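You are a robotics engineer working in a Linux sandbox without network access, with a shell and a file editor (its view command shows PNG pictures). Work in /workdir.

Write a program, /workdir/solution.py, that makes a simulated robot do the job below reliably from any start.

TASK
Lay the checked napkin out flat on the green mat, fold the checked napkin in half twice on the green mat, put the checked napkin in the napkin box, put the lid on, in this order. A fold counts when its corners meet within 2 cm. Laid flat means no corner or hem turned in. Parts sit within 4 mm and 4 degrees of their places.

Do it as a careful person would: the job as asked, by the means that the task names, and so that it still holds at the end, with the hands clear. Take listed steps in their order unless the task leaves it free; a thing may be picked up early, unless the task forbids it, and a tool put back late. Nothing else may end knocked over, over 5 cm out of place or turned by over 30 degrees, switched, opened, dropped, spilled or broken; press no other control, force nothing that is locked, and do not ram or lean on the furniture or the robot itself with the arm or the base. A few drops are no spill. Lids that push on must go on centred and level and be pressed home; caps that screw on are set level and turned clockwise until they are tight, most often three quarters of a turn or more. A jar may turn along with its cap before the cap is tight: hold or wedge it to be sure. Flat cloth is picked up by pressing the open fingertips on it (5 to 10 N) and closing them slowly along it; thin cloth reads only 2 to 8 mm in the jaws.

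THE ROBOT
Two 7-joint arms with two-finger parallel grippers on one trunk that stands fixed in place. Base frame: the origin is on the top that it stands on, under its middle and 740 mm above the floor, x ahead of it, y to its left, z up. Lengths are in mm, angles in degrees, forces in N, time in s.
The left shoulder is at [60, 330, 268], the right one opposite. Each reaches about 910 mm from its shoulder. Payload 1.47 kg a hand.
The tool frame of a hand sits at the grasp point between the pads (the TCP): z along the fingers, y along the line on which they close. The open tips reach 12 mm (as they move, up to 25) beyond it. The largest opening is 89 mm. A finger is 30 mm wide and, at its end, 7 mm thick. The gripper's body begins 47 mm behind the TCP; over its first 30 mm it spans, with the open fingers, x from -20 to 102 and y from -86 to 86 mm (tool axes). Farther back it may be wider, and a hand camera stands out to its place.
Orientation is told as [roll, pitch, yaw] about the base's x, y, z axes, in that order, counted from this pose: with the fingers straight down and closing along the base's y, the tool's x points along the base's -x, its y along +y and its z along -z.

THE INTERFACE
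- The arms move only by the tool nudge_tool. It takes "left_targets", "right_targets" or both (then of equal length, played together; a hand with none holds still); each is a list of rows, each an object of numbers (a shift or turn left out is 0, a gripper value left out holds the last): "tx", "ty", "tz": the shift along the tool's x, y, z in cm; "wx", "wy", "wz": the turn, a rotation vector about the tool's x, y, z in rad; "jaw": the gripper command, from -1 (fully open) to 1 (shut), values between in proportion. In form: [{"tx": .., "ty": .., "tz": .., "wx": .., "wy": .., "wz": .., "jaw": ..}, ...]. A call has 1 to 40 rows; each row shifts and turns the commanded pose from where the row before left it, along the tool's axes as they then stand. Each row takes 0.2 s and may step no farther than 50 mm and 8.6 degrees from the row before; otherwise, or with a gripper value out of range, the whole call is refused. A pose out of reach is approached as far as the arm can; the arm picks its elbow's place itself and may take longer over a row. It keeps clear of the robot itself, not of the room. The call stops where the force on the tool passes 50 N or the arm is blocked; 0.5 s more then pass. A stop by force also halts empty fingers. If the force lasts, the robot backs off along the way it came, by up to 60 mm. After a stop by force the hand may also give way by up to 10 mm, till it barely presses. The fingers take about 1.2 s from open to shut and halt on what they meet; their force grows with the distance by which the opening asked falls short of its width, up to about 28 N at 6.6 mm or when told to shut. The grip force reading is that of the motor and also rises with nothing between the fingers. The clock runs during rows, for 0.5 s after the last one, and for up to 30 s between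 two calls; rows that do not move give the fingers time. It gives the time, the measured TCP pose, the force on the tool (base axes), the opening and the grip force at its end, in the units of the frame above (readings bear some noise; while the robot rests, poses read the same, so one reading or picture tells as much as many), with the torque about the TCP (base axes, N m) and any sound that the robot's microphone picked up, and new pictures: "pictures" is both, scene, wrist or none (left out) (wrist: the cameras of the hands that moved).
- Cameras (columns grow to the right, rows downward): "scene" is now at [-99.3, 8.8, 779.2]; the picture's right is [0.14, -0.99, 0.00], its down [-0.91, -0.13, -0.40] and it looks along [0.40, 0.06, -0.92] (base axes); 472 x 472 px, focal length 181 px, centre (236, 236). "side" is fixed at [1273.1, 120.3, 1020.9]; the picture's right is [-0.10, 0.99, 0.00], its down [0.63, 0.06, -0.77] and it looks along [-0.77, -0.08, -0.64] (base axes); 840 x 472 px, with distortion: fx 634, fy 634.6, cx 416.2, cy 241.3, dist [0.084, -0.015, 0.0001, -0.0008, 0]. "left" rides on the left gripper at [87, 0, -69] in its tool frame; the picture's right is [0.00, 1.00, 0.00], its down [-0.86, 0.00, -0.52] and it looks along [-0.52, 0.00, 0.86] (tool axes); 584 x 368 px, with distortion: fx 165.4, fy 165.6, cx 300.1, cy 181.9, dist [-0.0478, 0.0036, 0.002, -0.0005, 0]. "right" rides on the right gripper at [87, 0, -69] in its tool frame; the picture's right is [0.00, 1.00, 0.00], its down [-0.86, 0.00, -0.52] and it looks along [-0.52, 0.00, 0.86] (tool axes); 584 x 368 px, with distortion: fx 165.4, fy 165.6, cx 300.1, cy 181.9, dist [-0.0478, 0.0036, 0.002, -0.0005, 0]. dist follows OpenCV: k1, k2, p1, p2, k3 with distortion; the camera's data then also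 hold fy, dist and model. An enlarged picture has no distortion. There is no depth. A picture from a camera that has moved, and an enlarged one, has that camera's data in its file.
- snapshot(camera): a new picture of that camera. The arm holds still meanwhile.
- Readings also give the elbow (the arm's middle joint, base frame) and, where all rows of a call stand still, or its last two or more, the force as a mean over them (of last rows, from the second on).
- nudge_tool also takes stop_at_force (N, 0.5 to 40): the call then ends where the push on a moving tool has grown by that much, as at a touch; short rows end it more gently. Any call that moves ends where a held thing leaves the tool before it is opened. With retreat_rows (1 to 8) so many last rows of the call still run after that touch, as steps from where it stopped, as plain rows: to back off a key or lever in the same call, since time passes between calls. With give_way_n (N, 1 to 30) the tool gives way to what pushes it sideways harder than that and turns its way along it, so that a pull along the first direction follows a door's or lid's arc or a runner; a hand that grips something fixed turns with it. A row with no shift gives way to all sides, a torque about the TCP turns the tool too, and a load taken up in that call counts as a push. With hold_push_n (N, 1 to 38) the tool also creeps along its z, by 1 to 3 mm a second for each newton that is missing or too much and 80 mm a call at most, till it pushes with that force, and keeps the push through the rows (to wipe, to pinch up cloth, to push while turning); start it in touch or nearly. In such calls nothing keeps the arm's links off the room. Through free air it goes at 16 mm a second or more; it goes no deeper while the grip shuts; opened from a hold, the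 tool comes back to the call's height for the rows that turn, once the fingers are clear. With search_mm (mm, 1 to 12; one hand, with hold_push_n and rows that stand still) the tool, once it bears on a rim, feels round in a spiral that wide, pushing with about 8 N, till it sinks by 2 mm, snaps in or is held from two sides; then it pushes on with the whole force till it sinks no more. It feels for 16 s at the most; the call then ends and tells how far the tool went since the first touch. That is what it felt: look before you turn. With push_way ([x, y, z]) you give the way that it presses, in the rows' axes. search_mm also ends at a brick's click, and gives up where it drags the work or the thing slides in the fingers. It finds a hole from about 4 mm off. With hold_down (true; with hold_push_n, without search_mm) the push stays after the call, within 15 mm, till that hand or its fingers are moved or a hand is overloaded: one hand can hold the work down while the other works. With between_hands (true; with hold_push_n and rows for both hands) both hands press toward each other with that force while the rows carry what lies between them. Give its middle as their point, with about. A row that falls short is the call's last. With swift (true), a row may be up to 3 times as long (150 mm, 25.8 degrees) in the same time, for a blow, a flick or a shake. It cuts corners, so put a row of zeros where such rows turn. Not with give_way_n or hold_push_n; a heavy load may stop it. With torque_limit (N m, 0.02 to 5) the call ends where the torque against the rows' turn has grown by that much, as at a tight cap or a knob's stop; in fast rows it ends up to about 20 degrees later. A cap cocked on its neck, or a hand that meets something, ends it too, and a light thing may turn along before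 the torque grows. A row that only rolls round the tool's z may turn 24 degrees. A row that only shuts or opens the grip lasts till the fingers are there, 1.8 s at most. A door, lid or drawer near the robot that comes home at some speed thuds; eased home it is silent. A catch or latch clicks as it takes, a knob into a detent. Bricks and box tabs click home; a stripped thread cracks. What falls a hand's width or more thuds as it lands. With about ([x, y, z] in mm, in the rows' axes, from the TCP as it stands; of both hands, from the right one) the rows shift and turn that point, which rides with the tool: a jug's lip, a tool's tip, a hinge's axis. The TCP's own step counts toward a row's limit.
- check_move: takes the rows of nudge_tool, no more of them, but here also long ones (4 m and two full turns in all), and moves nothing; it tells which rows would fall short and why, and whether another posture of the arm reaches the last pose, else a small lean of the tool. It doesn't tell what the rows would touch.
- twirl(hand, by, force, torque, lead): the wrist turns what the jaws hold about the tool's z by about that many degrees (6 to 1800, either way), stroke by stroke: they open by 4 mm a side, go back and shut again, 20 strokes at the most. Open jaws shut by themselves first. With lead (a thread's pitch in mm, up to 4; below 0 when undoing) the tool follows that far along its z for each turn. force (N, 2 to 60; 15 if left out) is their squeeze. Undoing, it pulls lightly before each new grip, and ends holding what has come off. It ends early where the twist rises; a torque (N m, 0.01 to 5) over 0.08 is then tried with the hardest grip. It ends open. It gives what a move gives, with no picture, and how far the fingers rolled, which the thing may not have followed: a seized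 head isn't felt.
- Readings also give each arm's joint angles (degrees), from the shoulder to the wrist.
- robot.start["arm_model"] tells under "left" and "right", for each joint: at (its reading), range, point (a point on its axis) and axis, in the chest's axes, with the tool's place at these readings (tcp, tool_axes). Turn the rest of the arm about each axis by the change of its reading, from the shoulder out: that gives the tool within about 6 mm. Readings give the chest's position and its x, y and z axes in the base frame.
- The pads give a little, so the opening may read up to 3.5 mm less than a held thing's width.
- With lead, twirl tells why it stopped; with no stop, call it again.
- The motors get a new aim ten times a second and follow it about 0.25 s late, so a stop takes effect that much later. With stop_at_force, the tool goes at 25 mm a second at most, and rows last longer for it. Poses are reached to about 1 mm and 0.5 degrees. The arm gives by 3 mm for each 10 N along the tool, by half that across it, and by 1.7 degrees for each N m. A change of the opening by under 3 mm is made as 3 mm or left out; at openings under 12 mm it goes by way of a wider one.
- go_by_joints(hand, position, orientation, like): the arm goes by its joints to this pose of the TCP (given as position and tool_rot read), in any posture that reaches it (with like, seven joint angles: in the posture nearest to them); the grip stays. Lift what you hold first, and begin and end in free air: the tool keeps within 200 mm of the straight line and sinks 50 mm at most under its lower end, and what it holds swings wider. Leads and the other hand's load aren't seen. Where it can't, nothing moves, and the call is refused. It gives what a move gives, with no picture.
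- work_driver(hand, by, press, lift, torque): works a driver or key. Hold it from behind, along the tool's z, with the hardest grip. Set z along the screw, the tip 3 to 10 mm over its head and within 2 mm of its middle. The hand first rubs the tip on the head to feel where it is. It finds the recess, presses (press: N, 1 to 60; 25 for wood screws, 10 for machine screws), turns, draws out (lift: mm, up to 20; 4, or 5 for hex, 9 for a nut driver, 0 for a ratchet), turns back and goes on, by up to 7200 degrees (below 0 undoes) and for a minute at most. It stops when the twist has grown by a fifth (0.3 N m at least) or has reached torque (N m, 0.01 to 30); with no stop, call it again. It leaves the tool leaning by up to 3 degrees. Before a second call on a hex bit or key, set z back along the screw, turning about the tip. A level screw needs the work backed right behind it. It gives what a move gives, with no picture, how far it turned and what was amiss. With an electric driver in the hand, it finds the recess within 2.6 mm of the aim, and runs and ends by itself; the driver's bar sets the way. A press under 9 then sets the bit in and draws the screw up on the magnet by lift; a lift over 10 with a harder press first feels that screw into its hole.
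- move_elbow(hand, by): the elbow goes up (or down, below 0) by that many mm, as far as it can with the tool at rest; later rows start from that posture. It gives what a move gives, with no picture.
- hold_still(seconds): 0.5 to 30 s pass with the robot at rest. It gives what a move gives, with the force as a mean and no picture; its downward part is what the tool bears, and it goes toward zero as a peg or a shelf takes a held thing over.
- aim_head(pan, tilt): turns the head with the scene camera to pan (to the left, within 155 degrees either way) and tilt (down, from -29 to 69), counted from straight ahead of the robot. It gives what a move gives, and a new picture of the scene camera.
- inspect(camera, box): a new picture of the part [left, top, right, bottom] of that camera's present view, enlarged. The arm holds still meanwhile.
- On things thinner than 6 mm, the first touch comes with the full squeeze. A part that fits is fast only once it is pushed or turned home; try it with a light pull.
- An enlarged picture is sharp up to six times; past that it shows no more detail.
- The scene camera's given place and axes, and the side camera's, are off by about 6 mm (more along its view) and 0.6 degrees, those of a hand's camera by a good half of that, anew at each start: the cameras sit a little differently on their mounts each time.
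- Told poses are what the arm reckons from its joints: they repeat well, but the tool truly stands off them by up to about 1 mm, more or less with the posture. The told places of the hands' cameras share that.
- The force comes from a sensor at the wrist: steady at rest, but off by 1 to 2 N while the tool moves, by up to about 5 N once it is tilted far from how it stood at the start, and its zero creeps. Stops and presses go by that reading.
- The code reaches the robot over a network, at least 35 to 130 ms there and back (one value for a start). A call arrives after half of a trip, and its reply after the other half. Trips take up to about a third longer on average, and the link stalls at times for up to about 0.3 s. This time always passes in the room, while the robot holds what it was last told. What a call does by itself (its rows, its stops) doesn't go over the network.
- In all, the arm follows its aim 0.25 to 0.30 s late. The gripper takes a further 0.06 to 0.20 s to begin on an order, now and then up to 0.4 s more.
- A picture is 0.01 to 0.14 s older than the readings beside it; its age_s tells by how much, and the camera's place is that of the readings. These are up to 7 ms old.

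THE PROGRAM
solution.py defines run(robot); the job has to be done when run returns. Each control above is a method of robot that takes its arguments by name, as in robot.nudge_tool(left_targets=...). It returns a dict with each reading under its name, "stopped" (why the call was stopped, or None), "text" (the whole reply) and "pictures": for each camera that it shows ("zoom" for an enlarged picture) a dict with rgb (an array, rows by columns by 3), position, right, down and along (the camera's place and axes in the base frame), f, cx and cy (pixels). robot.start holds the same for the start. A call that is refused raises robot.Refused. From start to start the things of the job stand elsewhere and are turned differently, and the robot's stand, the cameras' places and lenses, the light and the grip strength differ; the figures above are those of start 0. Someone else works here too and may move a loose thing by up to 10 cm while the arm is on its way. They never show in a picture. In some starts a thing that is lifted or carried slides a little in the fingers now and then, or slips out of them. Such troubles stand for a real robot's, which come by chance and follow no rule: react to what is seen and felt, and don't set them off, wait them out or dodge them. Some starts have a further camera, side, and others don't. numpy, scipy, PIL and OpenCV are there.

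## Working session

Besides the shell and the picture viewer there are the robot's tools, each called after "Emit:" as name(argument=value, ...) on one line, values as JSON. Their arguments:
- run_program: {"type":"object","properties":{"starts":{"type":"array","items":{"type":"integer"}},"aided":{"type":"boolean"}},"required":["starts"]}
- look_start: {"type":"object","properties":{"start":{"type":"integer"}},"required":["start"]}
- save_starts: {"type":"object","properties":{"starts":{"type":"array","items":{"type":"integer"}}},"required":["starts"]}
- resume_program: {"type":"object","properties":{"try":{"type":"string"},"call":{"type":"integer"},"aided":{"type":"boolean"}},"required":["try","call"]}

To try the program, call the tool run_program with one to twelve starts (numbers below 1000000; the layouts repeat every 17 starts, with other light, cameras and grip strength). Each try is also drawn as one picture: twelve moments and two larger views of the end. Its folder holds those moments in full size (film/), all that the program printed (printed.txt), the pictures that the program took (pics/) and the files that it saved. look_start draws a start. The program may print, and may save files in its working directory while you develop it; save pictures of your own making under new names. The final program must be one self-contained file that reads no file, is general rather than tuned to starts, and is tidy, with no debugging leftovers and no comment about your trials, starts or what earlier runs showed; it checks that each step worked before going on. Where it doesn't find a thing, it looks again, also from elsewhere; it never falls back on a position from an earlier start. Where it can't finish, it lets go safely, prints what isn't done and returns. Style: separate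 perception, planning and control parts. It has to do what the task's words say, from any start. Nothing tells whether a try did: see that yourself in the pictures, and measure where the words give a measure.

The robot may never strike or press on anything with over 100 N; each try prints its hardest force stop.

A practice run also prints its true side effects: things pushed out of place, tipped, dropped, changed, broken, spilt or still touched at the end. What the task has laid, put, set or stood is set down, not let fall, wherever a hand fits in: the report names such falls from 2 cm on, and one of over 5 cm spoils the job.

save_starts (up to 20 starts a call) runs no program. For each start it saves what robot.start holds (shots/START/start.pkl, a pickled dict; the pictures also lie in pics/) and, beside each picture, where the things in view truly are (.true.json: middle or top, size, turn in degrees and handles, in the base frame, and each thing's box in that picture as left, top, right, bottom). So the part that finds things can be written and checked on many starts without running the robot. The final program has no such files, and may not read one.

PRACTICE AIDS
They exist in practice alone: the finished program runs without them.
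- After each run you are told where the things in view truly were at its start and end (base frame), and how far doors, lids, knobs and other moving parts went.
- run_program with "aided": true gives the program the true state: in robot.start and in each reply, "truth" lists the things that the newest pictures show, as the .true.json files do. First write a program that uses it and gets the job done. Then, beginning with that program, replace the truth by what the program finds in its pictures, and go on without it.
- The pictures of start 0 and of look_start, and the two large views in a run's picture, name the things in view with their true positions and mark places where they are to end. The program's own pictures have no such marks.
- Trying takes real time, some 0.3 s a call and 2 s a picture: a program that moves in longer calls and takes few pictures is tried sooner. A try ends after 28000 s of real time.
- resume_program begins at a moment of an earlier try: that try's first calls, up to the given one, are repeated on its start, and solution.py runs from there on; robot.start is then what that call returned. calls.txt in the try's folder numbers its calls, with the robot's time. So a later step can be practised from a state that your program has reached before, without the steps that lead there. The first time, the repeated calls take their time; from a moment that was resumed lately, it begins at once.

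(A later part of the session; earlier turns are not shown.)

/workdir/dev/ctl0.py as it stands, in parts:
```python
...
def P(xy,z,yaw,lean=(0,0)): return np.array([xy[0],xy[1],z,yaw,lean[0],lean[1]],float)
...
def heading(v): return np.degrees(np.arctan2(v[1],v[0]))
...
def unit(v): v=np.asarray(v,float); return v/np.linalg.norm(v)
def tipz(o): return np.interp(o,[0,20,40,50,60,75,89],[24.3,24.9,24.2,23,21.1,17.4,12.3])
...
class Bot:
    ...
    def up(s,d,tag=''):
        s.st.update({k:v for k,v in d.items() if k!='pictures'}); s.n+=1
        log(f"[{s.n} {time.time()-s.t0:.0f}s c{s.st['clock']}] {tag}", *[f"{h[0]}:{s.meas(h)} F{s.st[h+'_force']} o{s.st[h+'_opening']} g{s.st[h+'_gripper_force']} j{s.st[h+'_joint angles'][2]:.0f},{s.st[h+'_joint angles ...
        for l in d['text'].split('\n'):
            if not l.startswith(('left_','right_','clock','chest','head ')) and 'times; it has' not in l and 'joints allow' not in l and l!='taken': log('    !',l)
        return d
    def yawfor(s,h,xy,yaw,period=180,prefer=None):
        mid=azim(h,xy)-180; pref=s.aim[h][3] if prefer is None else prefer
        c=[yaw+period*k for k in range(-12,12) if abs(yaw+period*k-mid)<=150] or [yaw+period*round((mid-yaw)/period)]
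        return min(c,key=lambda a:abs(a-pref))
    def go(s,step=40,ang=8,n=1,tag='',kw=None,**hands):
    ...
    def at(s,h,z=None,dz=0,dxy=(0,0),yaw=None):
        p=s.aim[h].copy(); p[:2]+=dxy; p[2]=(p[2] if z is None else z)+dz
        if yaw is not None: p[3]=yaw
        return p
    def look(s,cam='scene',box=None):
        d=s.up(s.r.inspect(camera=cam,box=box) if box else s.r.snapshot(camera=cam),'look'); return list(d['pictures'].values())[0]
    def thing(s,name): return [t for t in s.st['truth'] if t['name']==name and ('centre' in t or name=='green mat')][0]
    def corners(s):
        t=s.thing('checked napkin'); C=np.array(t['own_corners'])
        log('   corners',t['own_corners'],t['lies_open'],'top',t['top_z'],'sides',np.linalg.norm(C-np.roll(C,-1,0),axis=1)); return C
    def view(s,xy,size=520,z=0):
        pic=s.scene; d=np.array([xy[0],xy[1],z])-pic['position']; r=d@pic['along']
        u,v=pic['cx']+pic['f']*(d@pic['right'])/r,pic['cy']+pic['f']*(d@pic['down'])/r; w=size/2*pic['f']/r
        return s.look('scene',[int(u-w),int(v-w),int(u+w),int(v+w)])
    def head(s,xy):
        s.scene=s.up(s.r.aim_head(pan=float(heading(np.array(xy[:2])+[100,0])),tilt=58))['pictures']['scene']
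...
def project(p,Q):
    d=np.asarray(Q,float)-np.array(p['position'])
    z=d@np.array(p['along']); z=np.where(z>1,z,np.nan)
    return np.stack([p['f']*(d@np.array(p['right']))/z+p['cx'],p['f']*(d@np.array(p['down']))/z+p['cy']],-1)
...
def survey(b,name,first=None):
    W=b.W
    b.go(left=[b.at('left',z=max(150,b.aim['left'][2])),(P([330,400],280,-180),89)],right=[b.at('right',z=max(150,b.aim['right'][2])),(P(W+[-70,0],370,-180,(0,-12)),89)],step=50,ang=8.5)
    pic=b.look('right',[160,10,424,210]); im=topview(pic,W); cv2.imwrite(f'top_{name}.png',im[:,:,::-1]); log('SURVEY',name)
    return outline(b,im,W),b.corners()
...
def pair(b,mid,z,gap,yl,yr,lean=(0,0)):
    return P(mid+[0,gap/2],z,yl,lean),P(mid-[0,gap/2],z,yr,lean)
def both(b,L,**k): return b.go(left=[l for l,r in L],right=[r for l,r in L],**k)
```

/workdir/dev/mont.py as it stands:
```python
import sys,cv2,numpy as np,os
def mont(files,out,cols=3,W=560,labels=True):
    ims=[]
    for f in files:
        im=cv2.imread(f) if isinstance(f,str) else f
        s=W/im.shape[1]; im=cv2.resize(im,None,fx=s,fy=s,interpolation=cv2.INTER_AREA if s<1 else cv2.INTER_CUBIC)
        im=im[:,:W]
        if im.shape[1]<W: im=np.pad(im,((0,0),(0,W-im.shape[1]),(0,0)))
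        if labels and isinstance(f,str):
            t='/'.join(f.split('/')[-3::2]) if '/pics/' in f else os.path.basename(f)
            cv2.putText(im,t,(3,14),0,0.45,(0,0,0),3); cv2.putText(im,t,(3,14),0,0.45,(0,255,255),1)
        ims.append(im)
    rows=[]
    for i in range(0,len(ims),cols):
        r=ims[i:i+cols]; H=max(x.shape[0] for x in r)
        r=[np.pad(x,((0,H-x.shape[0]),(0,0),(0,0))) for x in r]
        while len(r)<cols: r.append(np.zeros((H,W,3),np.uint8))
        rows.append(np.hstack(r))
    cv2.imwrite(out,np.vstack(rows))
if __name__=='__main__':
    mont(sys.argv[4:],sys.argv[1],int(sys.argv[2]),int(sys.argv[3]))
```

```bash
cd /workdir; for s in 7 3 0 4 14 15; do echo $s; grep -E '!|GAP' runs/005_start$s/log.txt | cut -c1-170; done;  python3 dev/mont.py v/m.png 4 440 $(for s in 7 3 0 4 14 15; do P=runs/005_start$s; ls $P/top_*.png; done)
```

```text
7
    ! stopped in row 8 (right hand): the force on the tool changed by as much as was asked; the commanded pose now lies on the row's line, as far along as the tool got
GAP 345.000698005004
    ! stopped in row 2 (left hand): the force on the tool changed by as much as was asked; the commanded pose now lies on the row's line, as far along as the tool got
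GAP 226.9
3
    ! stopped in row 9 (right hand): the force on the tool changed by as much as was asked; the commanded pose now lies on the row's line, as far along as the tool got
GAP 348.205646482379
    ! stopped in row 3 (right hand): the force on the tool changed by as much as was asked; the commanded pose now lies on the row's line, as far along as the tool got
GAP 238.20033030530738
0
    ! stops so far: 1, the hardest at 50 N
    ! stopped in row 18 (left hand): the force on the tool passed its limit at 50 N (the readings are from after the stop); the commanded pose is now the measured one
    ! stops so far: 1, the hardest at 50 N
    ! stops so far: 1, the hardest at 50 N
    ! stops so far: 1, the hardest at 50 N
    ! stops so far: 1, the hardest at 50 N
    ! stops so far: 1, the hardest at 50 N
    ! stops so far: 1, the hardest at 50 N
    ! stops so far: 1, the hardest at 50 N
    ! stops so far: 1, the hardest at 50 N
    ! stops so far: 1, the hardest at 50 N
    ! stops so far: 1, the hardest at 50 N
    ! stops so far: 1, the hardest at 50 N
    ! stops so far: 1, the hardest at 50 N
    ! stops so far: 1, the hardest at 50 N
    ! stops so far: 1, the hardest at 50 N
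    ! stops so far: 1, the hardest at 50 N
    ! stops so far: 1, the hardest at 50 N
    ! stops so far: 1, the hardest at 50 N
    ! stops so far: 1, the hardest at 50 N
    ! stops so far: 1, the hardest at 50 N
    ! stops so far: 1, the hardest at 50 N
    ! stops so far: 1, the hardest at 50 N
    ! stopped in row 8 (left hand): the force on the tool changed by as much as was asked; the commanded pose now lies on the row's line, as far along as the tool got
GAP 341.7000143802125
    ! right hand out of reach, approached as far as the arm can: row 15 (row 15: joint 4, 7 at its end (1 is at the shoulder); short by 5.0 mm and 0.0 degrees)
    ! stops so far: 1, the hardest at 50 N
    ! stops so far: 1, the hardest at 50 N
    ! stops so far: 1, the hardest at 50 N
    ! stops so far: 1, the hardest at 50 N
    ! stops so far: 1, the hardest at 50 N
    ! stops so far: 1, the hardest at 50 N
    ! stops so far: 1, the hardest at 50 N
    ! stops so far: 1, the hardest at 50 N
    ! stops so far: 1, the hardest at 50 N
    ! stops so far: 1, the hardest at 50 N
    ! stopped in row 2 (left hand): the force on the tool changed by as much as was asked; the commanded pose now lies on the row's line, as far along as the tool got
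GAP 221.70002215329973
    ! stops so far: 1, the hardest at 50 N
    ! stops so far: 1, the hardest at 50 N
    ! stops so far: 1, the hardest at 50 N
4
    ! stopped in row 9 (left hand): the force on the tool changed by as much as was asked; the commanded pose now lies on the row's line, as far along as the tool got
GAP 349.30360257109686
    ! stopped in row 2 (left hand): the force on the tool changed by as much as was asked; the commanded pose now lies on the row's line, as far along as the tool got
GAP 225.80176239533066
14
    ! stopped in row 8 (right hand): the held thing left the tool; the commanded pose is now the measured one
    ! stopped in row 10 (right hand): the force on the tool changed by as much as was asked; the commanded pose now lies on the row's line, as far along as the tool got
GAP 352.6008923580643
    ! stopped in row 6 (left hand): the force on the tool changed by as much as was asked; the commanded pose now lies on the row's line, as far along as the tool got
GAP 250.4023781335387
15
    ! stopped in row 10 (right hand): the force on the tool changed by as much as was asked; the commanded pose now lies on the row's line, as far along as the tool got
GAP 356.6006756750461
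    ! stopped in row 3 (left hand): the force on the tool changed by as much as was asked; the commanded pose now lies on the row's line, as far along as the tool got
GAP 228.80173968422142
```

View /workdir/v/m.png

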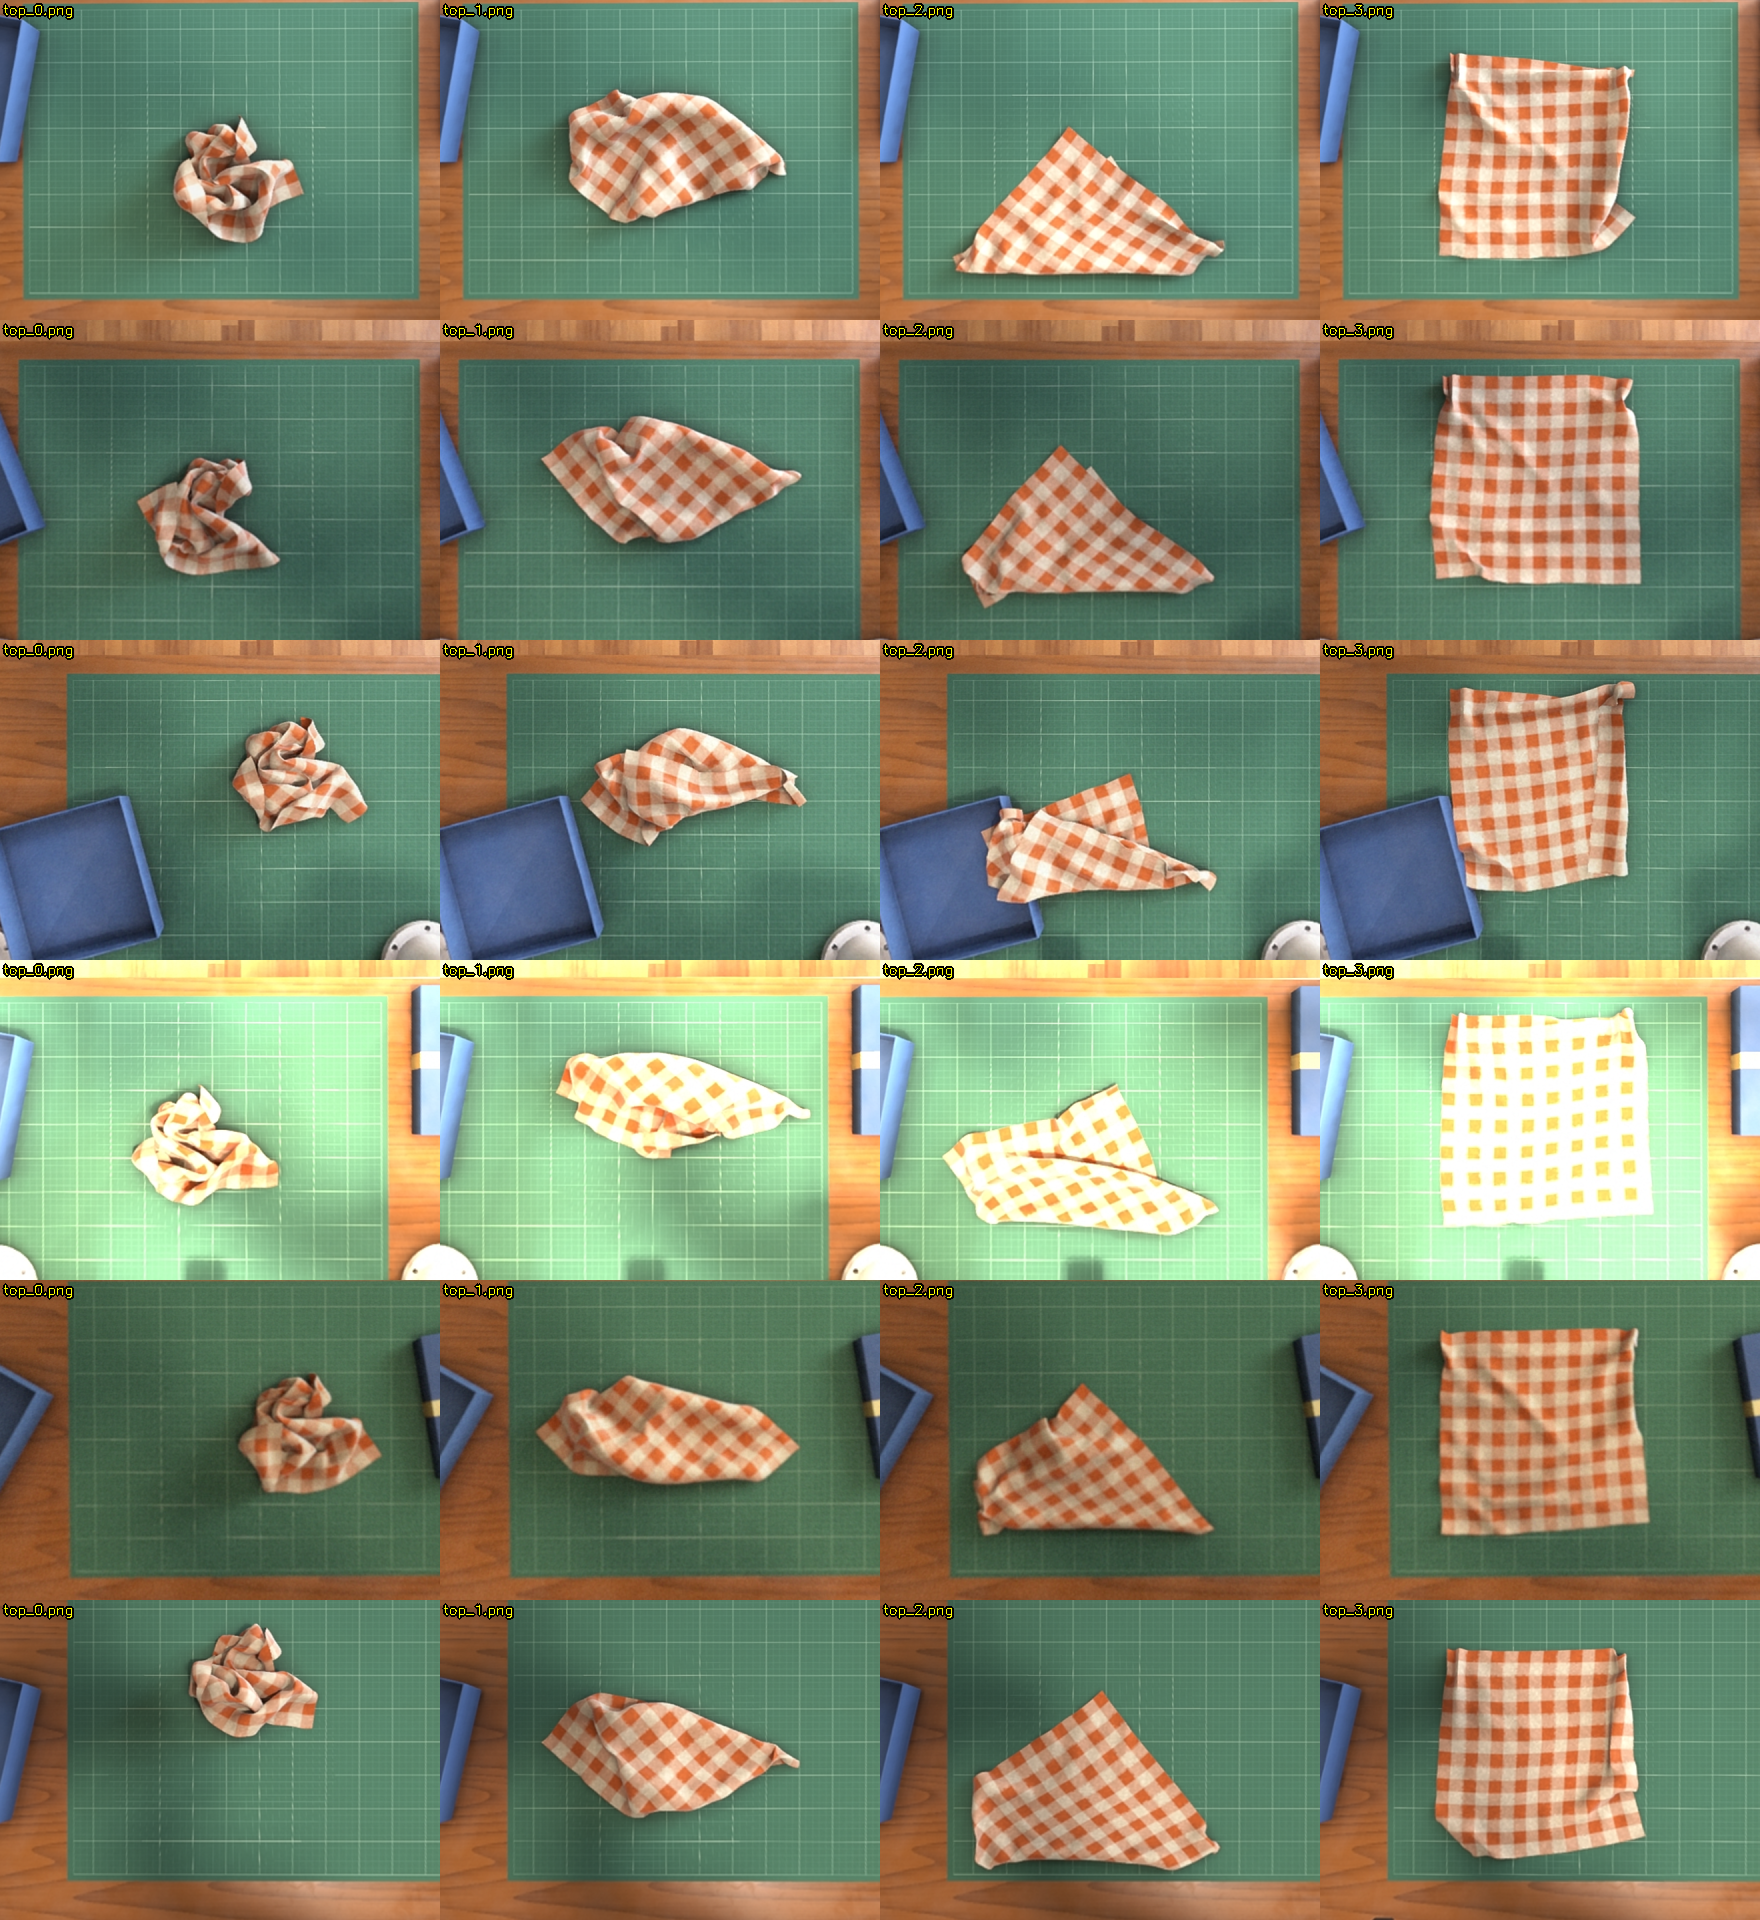

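```bash
cd /workdir; sed -i "s/and l!='taken':/and l!='taken' and 'stops so far' not in l:/" dev/ctl0.py
cat >> dev/ctl0.py <<'EOF'
def reboot(robot):
    b=Bot(robot); b.look(); b.mat=b.thing('green mat')['top']; m=b.mat
    b.W=np.array([np.clip(400,m[0]-40,m[0]+40),np.clip(0,m[1]-70,m[1]+70)]); b.head(b.W); return b
def pinch2(b,o=30,f=5,seq=(0,),**hands):
    b.go(**{h:(P(xy,max(90,b.aim[h][2]),y),o) for h,(xy,y) in hands.items()})
    b.go(**{h:[P(xy,45,y),P(xy,tipz(o)+1.5,y)] for h,(xy,y) in hands.items()})
    b.go(**{h:[None]*2 for h in hands},kw=dict(hold_push_n=f,pictures='wrist'),tag='press')
    b.go(**{h:[(None,j) for j in seq] for h in hands},kw=dict(hold_push_n=f,pictures='wrist'),tag='close')
def ends(C,near=True):
    i=np.argsort(C[:,0]*(1 if near else -1)); a=C[i[:2]]; z=C[i[2:]]
    return a[np.argsort(-a[:,1])][:,:2],z[np.argsort(-z[:,1])][:,:2]
EOF
cp dev/ctl0.py solution.py
cat >> solution.py <<'EOF'
def run(robot):
    b=reboot(robot); W=b.W; C=b.corners()
    for it,(near,o,seq,inn) in enumerate([(True,30,(0,),22),(False,30,(20,0),22),(True,24,(0,),18)]):
        (L,R),_=ends(C,near); sg=1 if near else -1
        e=unit(L-R); n=np.array([e[1],-e[0]])*sg
        gl=L-e*19+n*inn; gr=R+e*19+n*inn
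        yl=b.yawfor('left',gl,heading(e),prefer=-130); yr=b.yawfor('right',gr,heading(e),prefer=-230)
        pinch2(b,o,5,seq,left=(gl,yl),right=(gr,yr)); b.corners()
        rot=90-heading(gl-gr); yl+=rot; yr+=rot; gap=np.linalg.norm(gl-gr)
        both(b,[pair(b,W+[-20*sg,0],160,gap,yl,yr),pair(b,W+[130*sg,0],340,gap,yl,yr)])
        b.view(W,500,200); b.corners()
        both(b,[pair(b,W+[130*sg,0],295,gap,yl,yr),pair(b,W+[20*sg,0],175,gap,yl,yr),pair(b,W+[-120*sg,0],45,gap,yl,yr),pair(b,W+[-140*sg,0],27,gap,yl,yr)],step=25,kw=dict(pictures='wrist'))
        b.corners()
        if it>0:
            b.go(left=[None]*2,right=[None]*2,kw=dict(hold_push_n=3))
            b.go(left=(None,o+6),right=(None,o+6),kw=dict(hold_push_n=3,pictures='wrist'))
        else: b.go(left=(None,o+6),right=(None,o+6),kw=dict(pictures='wrist'))
        O,C=survey(b,str(it))
EOF
tail -2 runs/005_start3/calls.txt
```

```text
48 120.9 s nudge_tool
49 121.0 s inspect
```

Emit:
resume_program(try="005_start3", call=49, aided=true)

```text
start 3: the program ran to its end; ended at 206 s after 34 calls; force stops 0; side effects: none; picture: runs/006_start3/film.png
truly, at the start (base frame, mm): checked napkin middle [316.0, 19.0, 19.0], its own corners [[391.0, -25.0, 1.0], [338.0, 65.0, 1.0], [356.0, 58.0, 36.0], [243.0, -88.0, 6.0]], 22% lying open; green mat top [315.0, 0.0, 0.0], turned 90.0 degrees; napkin box top [345.0, 248.0, 4.0], turned -158.0 degrees; napkin box middle [345.0, 248.0, 20.0], turned -158.0 degrees; bow lid middle [368.0, -260.0, 22.0], turned -38.0 degrees
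truly, at the end (base frame, mm): checked napkin middle [340.0, 14.0, 3.0], its own corners [[479.0, 170.0, 7.0], [187.0, 146.0, 1.0], [202.0, -151.0, 1.0], [462.0, -125.0, 7.0]], 87% lying open; green mat top [315.0, 0.0, 0.0], turned 90.0 degrees; napkin box top [345.0, 389.0, 4.0], turned -158.0 degrees; napkin box middle [345.0, 389.0, 20.0], turned -158.0 degrees; bow lid middle [439.0, -440.0, 22.0], turned 0.0 degrees
```

```bash
cd /workdir; D=$(ls -d runs/006*); echo $D; grep -E '!|corners|SURV|close|press' $D/log.txt | sed 's/\[[ 0-9.-]*\] F/F/g' | cut -c1-190; ls $D/pics | grep png | tr '\n' ' '
```

```text
runs/006_start3
   corners [[511.0, 139.0, 13.0], [213.0, 151.0, 4.0], [205.0, -151.0, 1.0], [505.0, -133.0, 1.0]] 0.91 top 22.0 sides [298.4 302.1 300.5 272.3]
[5 20s c130.2] press l:F[-1.7, 1.2, 10.1] o29.6 g0.1 j58,113 r:F[1.0, -0.2, 1.2] o29.6 g0.1 j56,116
[6 44s c135.8] close l:F[-0.4, 1.4, 10.1] o2.0 g5.6 j58,112 r:F[-0.3, 0.9, 4.3] o2.9 g3.3 j56,116
   corners [[510.0, 137.0, 13.0], [221.0, 146.0, 0.0], [222.0, -152.0, 0.0], [494.0, -140.0, 1.0]] 0.89 top 22.0 sides [289.4 298.  272.3 277.7]
   corners [[469.0, 154.0, 43.0], [471.0, 145.0, 310.0], [485.0, -151.0, 308.0], [472.0, -140.0, 37.0]] 0.12 top 328.0 sides [267.2 296.3 271.5 294.1]
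   corners [[479.0, 153.0, 12.0], [201.0, 146.0, 1.0], [214.0, -155.0, 0.0], [474.0, -137.0, 2.0]] 0.86 top 22.0 sides [278.3 301.3 260.6 290.2]
SURVEY 0
   corners [[479.0, 153.0, 12.0], [189.0, 149.0, 1.0], [195.0, -151.0, 1.0], [474.0, -137.0, 2.0]] 0.88 top 22.0 sides [290.2 300.1 279.4 290.2]
[15 114s c156.8] press l:F[0.5, -0.1, 1.7] o29.6 g0.0 j10,120 r:F[-1.0, 0.8, 5.0] o29.9 g0.1 j20,129
[16 143s c163.0] close l:F[0.8, 0.5, 4.8] o2.3 g4.4 j9,120 r:F[0.6, -0.6, 4.9] o2.3 g2.6 j20,128
   corners [[470.0, 154.0, 12.0], [188.0, 149.0, 1.0], [194.0, -151.0, 1.0], [467.0, -148.0, 1.0]] 0.87 top 17.0 sides [282.3 300.1 273.  302.2]
   corners [[238.0, 143.0, 326.0], [226.0, 146.0, 41.0], [235.0, -156.0, 43.0], [228.0, -155.0, 301.0]] 0.09 top 328.0 sides [285.3 302.1 258.1 299.2]
   corners [[506.0, 147.0, 12.0], [245.0, 153.0, 1.0], [235.0, -155.0, 1.0], [493.0, -143.0, 0.0]] 0.82 top 21.0 sides [261.3 308.2 258.3 290.5]
SURVEY 1
   corners [[515.0, 145.0, 12.0], [245.0, 153.0, 1.0], [235.0, -156.0, 1.0], [521.0, -141.0, 1.0]] 0.86 top 26.0 sides [270.3 309.2 286.4 286.3]
[26 217s c184.3] press l:F[-0.3, 0.8, 4.8] o24.1 g0.5 j69,107 r:F[0.2, -1.7, 8.2] o24.1 g0.2 j57,114
[27 239s c189.9] close l:F[1.3, 0.4, 2.1] o2.3 g5.2 j69,107 r:F[0.8, -0.3, 2.3] o1.7 g6.5 j57,114
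   corners [[519.0, 148.0, 12.0], [250.0, 146.0, 0.0], [244.0, -153.0, 0.0], [519.0, -138.0, 1.0]] 0.87 top 25.0 sides [269.3 299.1 275.4 286.2]
   corners [[502.0, 160.0, 40.0], [473.0, 147.0, 305.0], [489.0, -148.0, 306.0], [473.0, -132.0, 41.0]] 0.09 top 322.0 sides [266.9 295.4 266.  293.4]
   corners [[479.0, 170.0, 7.0], [200.0, 146.0, 1.0], [215.0, -152.0, 1.0], [461.0, -126.0, 8.0]] 0.85 top 26.0 sides [280.1 298.4 247.5 296.5]
SURVEY 2
   corners [[479.0, 170.0, 7.0], [187.0, 146.0, 1.0], [202.0, -151.0, 1.0], [462.0, -125.0, 7.0]] 0.87 top 26.0 sides [293.  297.4 261.4 295.5]
065_zoom.png 066_scene.png 067_scene.png 071_left.png 071_right.png 072_left.png 072_right.png 075_zoom.png 076_left.png 076_right.png 077_left.png 077_right.png 080_zoom.png 083_left.png 083_right.png 084_left.png 084_right.png 087_zoom.png 088_left.png 088_right.png 090_left.png 090_right.png 093_zoom.png 097_left.png 097_right.png 098_left.png 098_right.png 101_zoom.png 102_left.png 102_right.png 104_left.png 104_right.png 107_zoom.png 
```

```bash
cd /workdir; D=runs/006_start3; P=$D/pics; python3 - <<'EOF'
import sys,cv2; sys.path.insert(0,'dev')
from mont import mont
D='runs/006_start3/'; P=D+'pics/'
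def c(f): return cv2.imread(P+f+'.png')[110:310,150:450]
def t(k): return cv2.imread(D+f'top_{k}.png')[50:430,130:530]
mont([c('071_right'),c('072_right'),c('076_right'),c('077_right'),c('083_right'),c('084_right'),c('088_right'),c('090_right'),P+'075_zoom.png',t(0),t(1),t(2)],'v/m.png',4,440)
EOF
```

```text
(no output)
```

View /workdir/v/m.png

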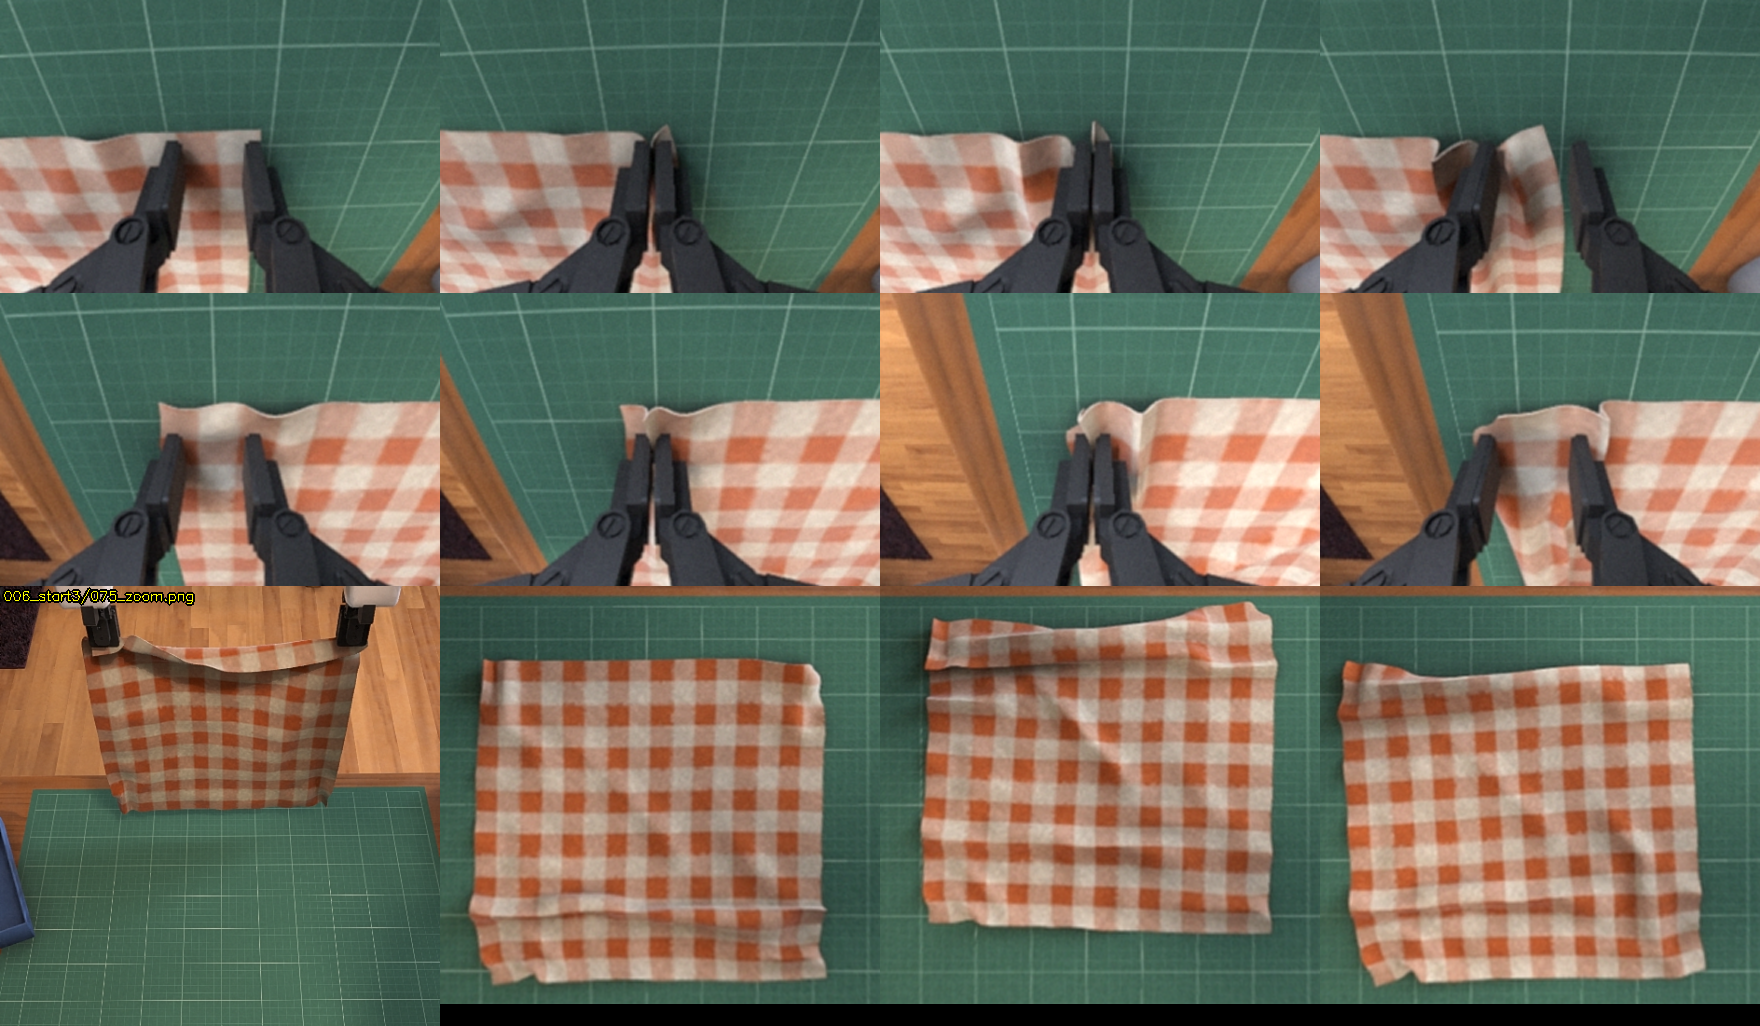

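```bash
cd /workdir; python3 - <<'EOF'
import cv2,numpy as np
for f in ['runs/005_start3/top_3.png','runs/005_start14/top_3.png','runs/005_start4/top_3.png']:
    im=cv2.imread(f).astype(float); g=(im[...,2]-im[...,0])[130:330,230:430]; g-=g.mean(); g*=np.outer(np.hanning(200),np.hanning(200))
    F=np.abs(np.fft.fft2(g,(4096,4096))); out=[]
    for sl in (F[70:160,np.r_[-30:30]],F[np.r_[-30:30],70:160].T):
        i,j=np.unravel_index(sl.argmax(),sl.shape); out.append(4096/np.hypot(i+70,j-30))
    print(f,out)
EOF
cat >> dev/ctl0.py <<'EOF'
def side(b,h,xy,z=10):
    pass
def close_view(b,h):
    return b.look(h,[210,150,390,270])
EOF
cp dev/ctl0.py solution.py
cat >> solution.py <<'EOF'
def run(robot):
    b=reboot(robot); W=b.W; C=b.corners(); m=np.array(b.mat[:2]); M=np.array([m[0],W[1]])
    def grab(near,o,inn):
        (L,R),T=ends(C,near); sg=1 if near else -1
        e=unit(L-R); n=np.array([e[1],-e[0]])*sg
        gl=L-e*17+n*inn; gr=R+e*17+n*inn
        yl=b.yawfor('left',gl,heading(e),prefer=-130); yr=b.yawfor('right',gr,heading(e),prefer=-230)
        pinch2(b,o,5,(0,),left=(gl,yl),right=(gr,yr)); b.corners(); close_view(b,'right')
        return gl,gr,yl,yr,sg,T,n
    gl,gr,yl,yr,sg,T,n=grab(True,30,11)
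    rot=90-heading(gl-gr); yl+=rot; yr+=rot; gap=np.linalg.norm(gl-gr)+2
    both(b,[pair(b,M+[0,0],160,gap,yl,yr),pair(b,M+[215,0],350,gap,yl,yr)])
    both(b,[pair(b,M+[190,0],320,gap,yl,yr),pair(b,M+[40,0],175,gap,yl,yr),pair(b,M+[-95,0],45,gap,yl,yr),pair(b,M+[-135,0],28,gap,yl,yr),pair(b,M+[-145,0],27,gap,yl,yr)],step=25)
    b.corners(); close_view(b,'right')
    b.go(left=[(b.at('left',dxy=[-3*k,0]),6*k) for k in (2,3,4,5)],right=[(b.at('right',dxy=[-3*k,0]),6*k) for k in (2,3,4,5)])
    close_view(b,'right')
    O,C=survey(b,'flat')
    gl,gr,yl,yr,sg,T,n=grab(False,30,11)
    L=[]; e=unit(T[0]-T[1]); tl=T[0]-e*17-n*5; tr=T[1]+e*17-n*5
    for s,z in [(0.05,50),(0.2,110),(0.5,165),(0.8,110),(0.95,50),(1,29)]:
        L.append((P(gl+(tl-gl)*s,z,yl),P(gr+(tr-gr)*s,z,yr)))
    both(b,L,step=25); b.corners(); close_view(b,'right'); b.view(W)
    b.go(left=[(b.at('left',dxy=n*3*k),6*k) for k in (2,3,4,5)],right=[(b.at('right',dxy=n*3*k),6*k) for k in (2,3,4,5)])
    close_view(b,'right'); b.corners()
    O,C=survey(b,'fold'); b.view(W,400)
EOF
```

```text
runs/005_start3/top_3.png [np.float64(38.265336694190694), np.float64(37.89994036211739)]
runs/005_start14/top_3.png [np.float64(37.50073036449975), np.float64(37.92430026202643)]
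runs/005_start4/top_3.png [np.float64(38.86700832833345), np.float64(37.92430026202643)]
```

Emit:
resume_program(try="005_start3", call=49, aided=true)

```text
start 3: the program ran to its end; ended at 172 s after 27 calls; force stops 0; side effects: none; picture: runs/007_start3/film.png
truly, at the start (base frame, mm): checked napkin middle [316.0, 19.0, 19.0], its own corners [[391.0, -25.0, 1.0], [338.0, 65.0, 1.0], [356.0, 58.0, 36.0], [243.0, -88.0, 6.0]], 22% lying open; green mat top [315.0, 0.0, 0.0], turned 90.0 degrees; napkin box top [345.0, 248.0, 4.0], turned -158.0 degrees; napkin box middle [345.0, 248.0, 20.0], turned -158.0 degrees; bow lid middle [368.0, -260.0, 22.0], turned -38.0 degrees
truly, at the end (base frame, mm): checked napkin middle [216.0, 2.0, 3.0], its own corners [[146.0, 153.0, 12.0], [156.0, 160.0, 1.0], [146.0, -147.0, 1.0], [150.0, -161.0, 14.0]], 49% lying open; green mat top [315.0, 0.0, 0.0], turned 90.0 degrees; napkin box top [345.0, 389.0, 4.0], turned -158.0 degrees; napkin box middle [345.0, 389.0, 20.0], turned -158.0 degrees; bow lid middle [439.0, -440.0, 22.0], turned 0.0 degrees
```

```bash
cd /workdir; D=$(ls -d runs/007*); grep -E '!|corners|SURV|close' $D/log.txt | sed 's/\[[ 0-9.-]*\] F/F/g' | cut -c1-190; python3 dev/mont.py v/m.png 4 440 $(ls $D/pics/*zoom.png | tail -n +2)
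```

```text
   corners [[511.0, 139.0, 13.0], [213.0, 151.0, 4.0], [205.0, -151.0, 1.0], [505.0, -133.0, 1.0]] 0.91 top 22.0 sides [298.4 302.1 300.5 272.3]
[6 27s c131.8] close l:F[0.1, 0.1, 5.8] o1.7 g28.4 j50,116 r:F[0.6, 0.6, 1.1] o2.0 g27.2 j47,121
   corners [[509.0, 139.0, 12.0], [224.0, 140.0, 14.0], [217.0, -149.0, 1.0], [493.0, -140.0, 1.0]] 0.9 top 22.0 sides [285.  289.4 276.1 279.7]
   corners [[457.0, 148.0, 12.0], [169.0, 142.0, 16.0], [168.0, -153.0, 1.0], [454.0, -144.0, 1.0]] 0.92 top 16.0 sides [288.1 295.4 286.1 292.2]
SURVEY flat
   corners [[456.0, 146.0, 13.0], [153.0, 150.0, 15.0], [154.0, -152.0, 1.0], [451.0, -144.0, 1.0]] 0.95 top 15.0 sides [303.  302.3 297.1 290.3]
[18 146s c161.0] close l:F[-0.1, -0.1, 5.8] o2.0 g27.8 j-19,109 r:F[0.4, -0.2, 4.4] o2.3 g3.6 j-3,118
   corners [[446.0, 151.0, 4.0], [164.0, 155.0, 15.0], [157.0, -148.0, 1.0], [438.0, -153.0, 1.0]] 0.93 top 16.0 sides [282.2 303.4 281.  304.1]
   corners [[158.0, 155.0, 7.0], [156.0, 162.0, 5.0], [146.0, -147.0, 1.0], [157.0, -162.0, 3.0]] 0.47 top 19.0 sides [  7.5 309.2  18.7 317. ]
   corners [[146.0, 153.0, 12.0], [156.0, 160.0, 1.0], [146.0, -148.0, 1.0], [152.0, -162.0, 13.0]] 0.49 top 14.0 sides [ 16.4 308.2  19.4 315.1]
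SURVEY fold
   corners [[146.0, 153.0, 12.0], [156.0, 160.0, 1.0], [146.0, -147.0, 1.0], [150.0, -161.0, 14.0]] 0.49 top 14.0 sides [ 16.4 307.2  19.5 314. ]
```

View /workdir/v/m.png

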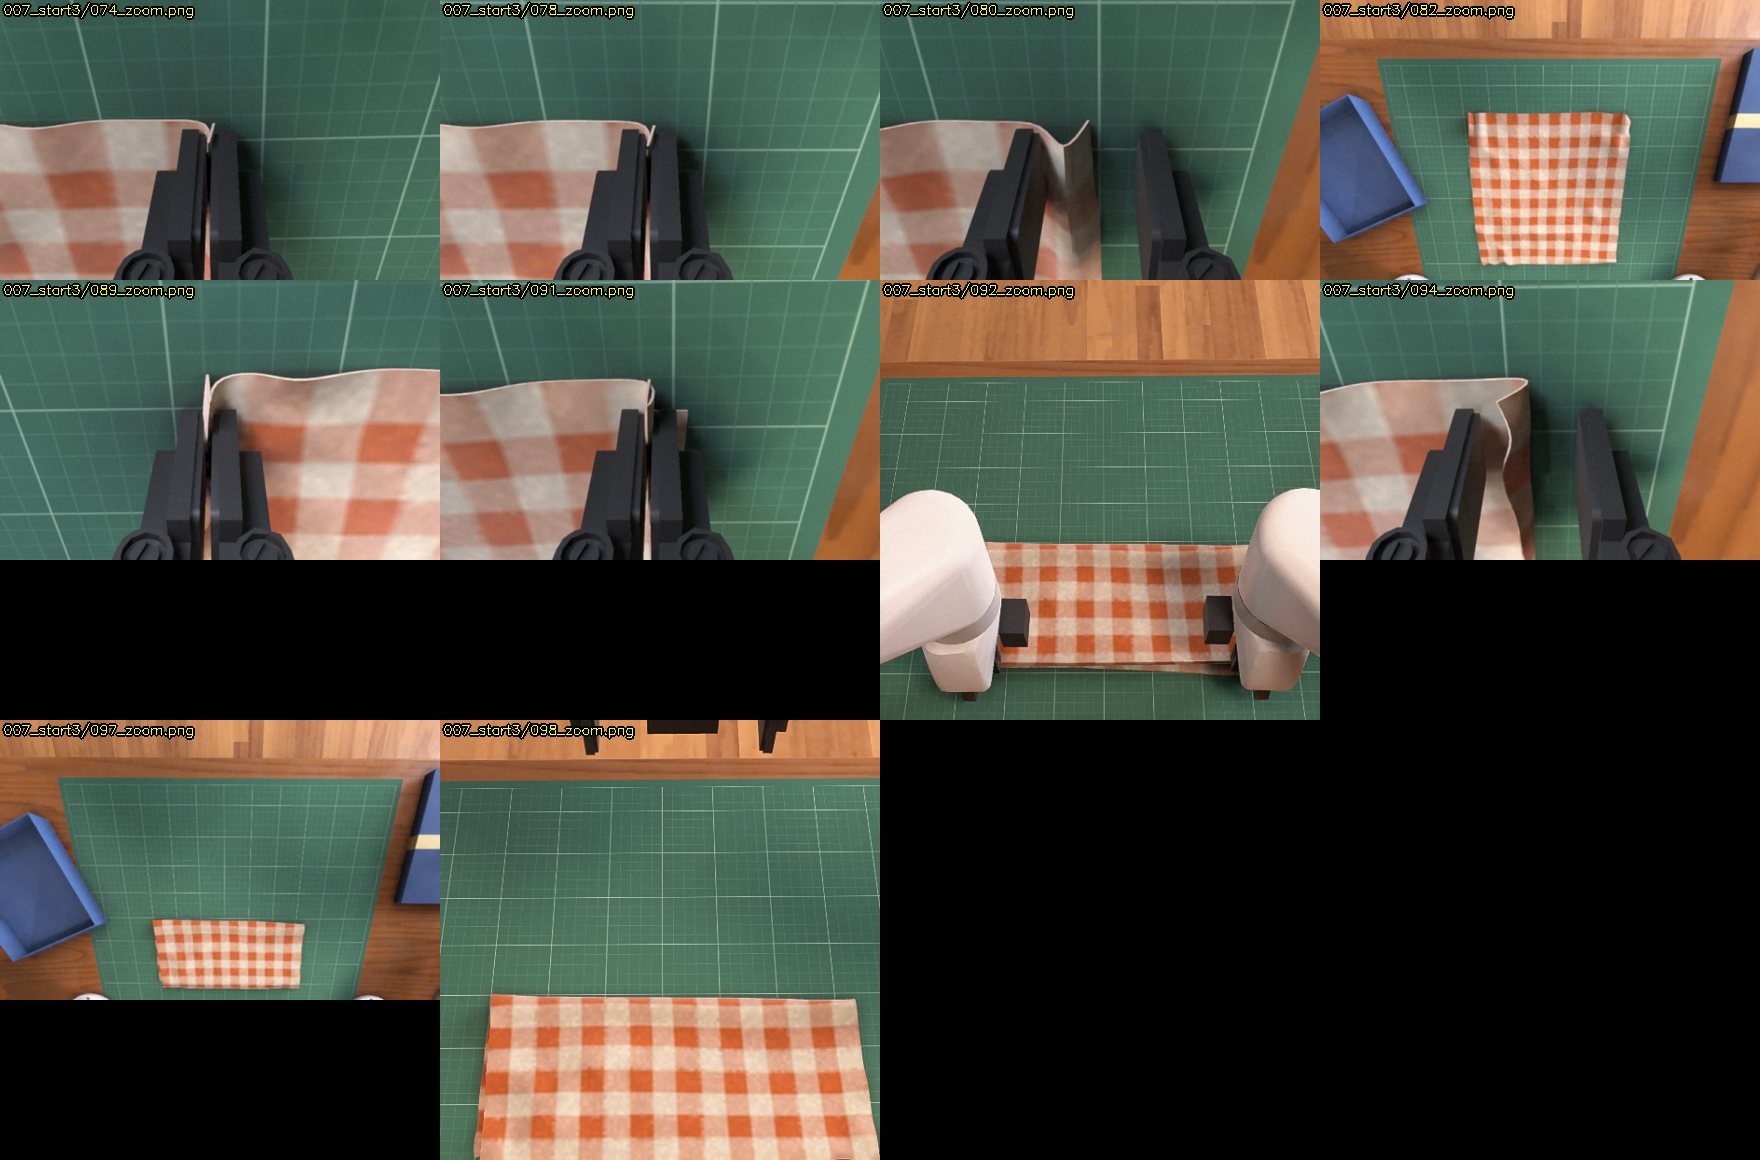

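```bash
cd /workdir; cat >> dev/ctl0.py <<'EOF'
def peek(b,h,xy,w=70):
    pic=b.look(h); uv=project(pic,[xy[0],xy[1],5]); r=(np.array([xy[0],xy[1],5])-pic['position'])@pic['along']; k=max(w*165/r,20)
    return b.look(h,[int(uv[0]-k),int(uv[1]-k*0.6),int(uv[0]+k),int(uv[1]+k*0.6)])
EOF
cp dev/ctl0.py solution.py
cat >> solution.py <<'EOF'
def run(robot):
    b=reboot(robot); W=b.W; C=b.corners(); m=np.array(b.mat[:2]); M=np.array([m[0],W[1]])
    def shots():
        b.go(left=b.at('left',z=90),right=b.at('right',z=90)); b.look('left',[240,90,360,200]); b.look('right',[240,90,360,200]); return b.corners()
    # sideways sweep with both hands pulling apart along the far hem
    (L,R),_=ends(C,False)
    gl=L+[-15,-65]; gr=R+[-15,65]
    b.go(left=(P(gl,90,-180),0),right=(P(gr,90,-180),0)); shots()
    b.go(left=P(gl,26.5,-180),right=P(gr,26.5,-180))
    b.go(left=[None]*2,right=[None]*2,kw=dict(hold_push_n=2),tag='press')
    b.go(left=b.at('left',dxy=[0,75]),right=b.at('right',dxy=[0,-75]),step=8,kw=dict(hold_push_n=2),tag='wipe')
    C=shots()
    O,C=survey(b,'iron')
    def grab(near,o,inn):
        (L,R),T=ends(C,near); sg=1 if near else -1
        e=unit(L-R); n=np.array([e[1],-e[0]])*sg
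        gl=L-e*15+n*inn; gr=R+e*15+n*inn
        yl=b.yawfor('left',gl,heading(e),prefer=-130); yr=b.yawfor('right',gr,heading(e),prefer=-230)
        pinch2(b,o,5,(0,),left=(gl,yl),right=(gr,yr)); b.corners(); close_view(b,'left'); close_view(b,'right')
        return gl,gr,yl,yr,sg,T,n
    gl,gr,yl,yr,sg,T,n=grab(True,30,6)
    L=[]; e=unit(T[0]-T[1]); tl=T[0]-e*15-n*10; tr=T[1]+e*15-n*10
    for s,z in [(0.05,50),(0.2,110),(0.5,165),(0.8,110),(0.95,50),(1,29)]:
        L.append((P(gl+(tl-gl)*s,z,yl),P(gr+(tr-gr)*s,z,yr)))
    both(b,L,step=25); b.corners()
    b.go(left=[(b.at('left',dxy=n*3*k),6*k) for k in (2,3,4,5)],right=[(b.at('right',dxy=n*3*k),6*k) for k in (2,3,4,5)])
    close_view(b,'left'); close_view(b,'right'); b.corners()
    b.go(left=b.at('left',dxy=n*12,z=28),right=b.at('right',dxy=n*12,z=28),step=4); b.corners()
    b.go(left=[None]*4,right=[None]*4,kw=dict(hold_push_n=5),tag='press')
    close_view(b,'left'); close_view(b,'right'); b.corners(); shots()
    O,C=survey(b,'fold')
EOF
```

```text
(no output)
```

Emit:
resume_program(try="005_start3", call=49, aided=true)

```text
start 3: the program ran to its end; ended at 160 s after 33 calls; force stops 0; side effects: none; picture: runs/008_start3/film.png
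truly, at the start (base frame, mm): checked napkin middle [316.0, 19.0, 19.0], its own corners [[391.0, -25.0, 1.0], [338.0, 65.0, 1.0], [356.0, 58.0, 36.0], [243.0, -88.0, 6.0]], 22% lying open; green mat top [315.0, 0.0, 0.0], turned 90.0 degrees; napkin box top [345.0, 248.0, 4.0], turned -158.0 degrees; napkin box middle [345.0, 248.0, 20.0], turned -158.0 degrees; bow lid middle [368.0, -260.0, 22.0], turned -38.0 degrees
truly, at the end (base frame, mm): checked napkin middle [418.0, 14.0, 4.0], its own corners [[535.0, 142.0, 7.0], [518.0, 142.0, 10.0], [254.0, -18.0, 1.0], [500.0, -132.0, 1.0]], 59% lying open; green mat top [315.0, 0.0, 0.0], turned 90.0 degrees; napkin box top [345.0, 389.0, 4.0], turned -158.0 degrees; napkin box middle [345.0, 389.0, 20.0], turned -158.0 degrees; bow lid middle [439.0, -440.0, 22.0], turned 0.0 degrees
```

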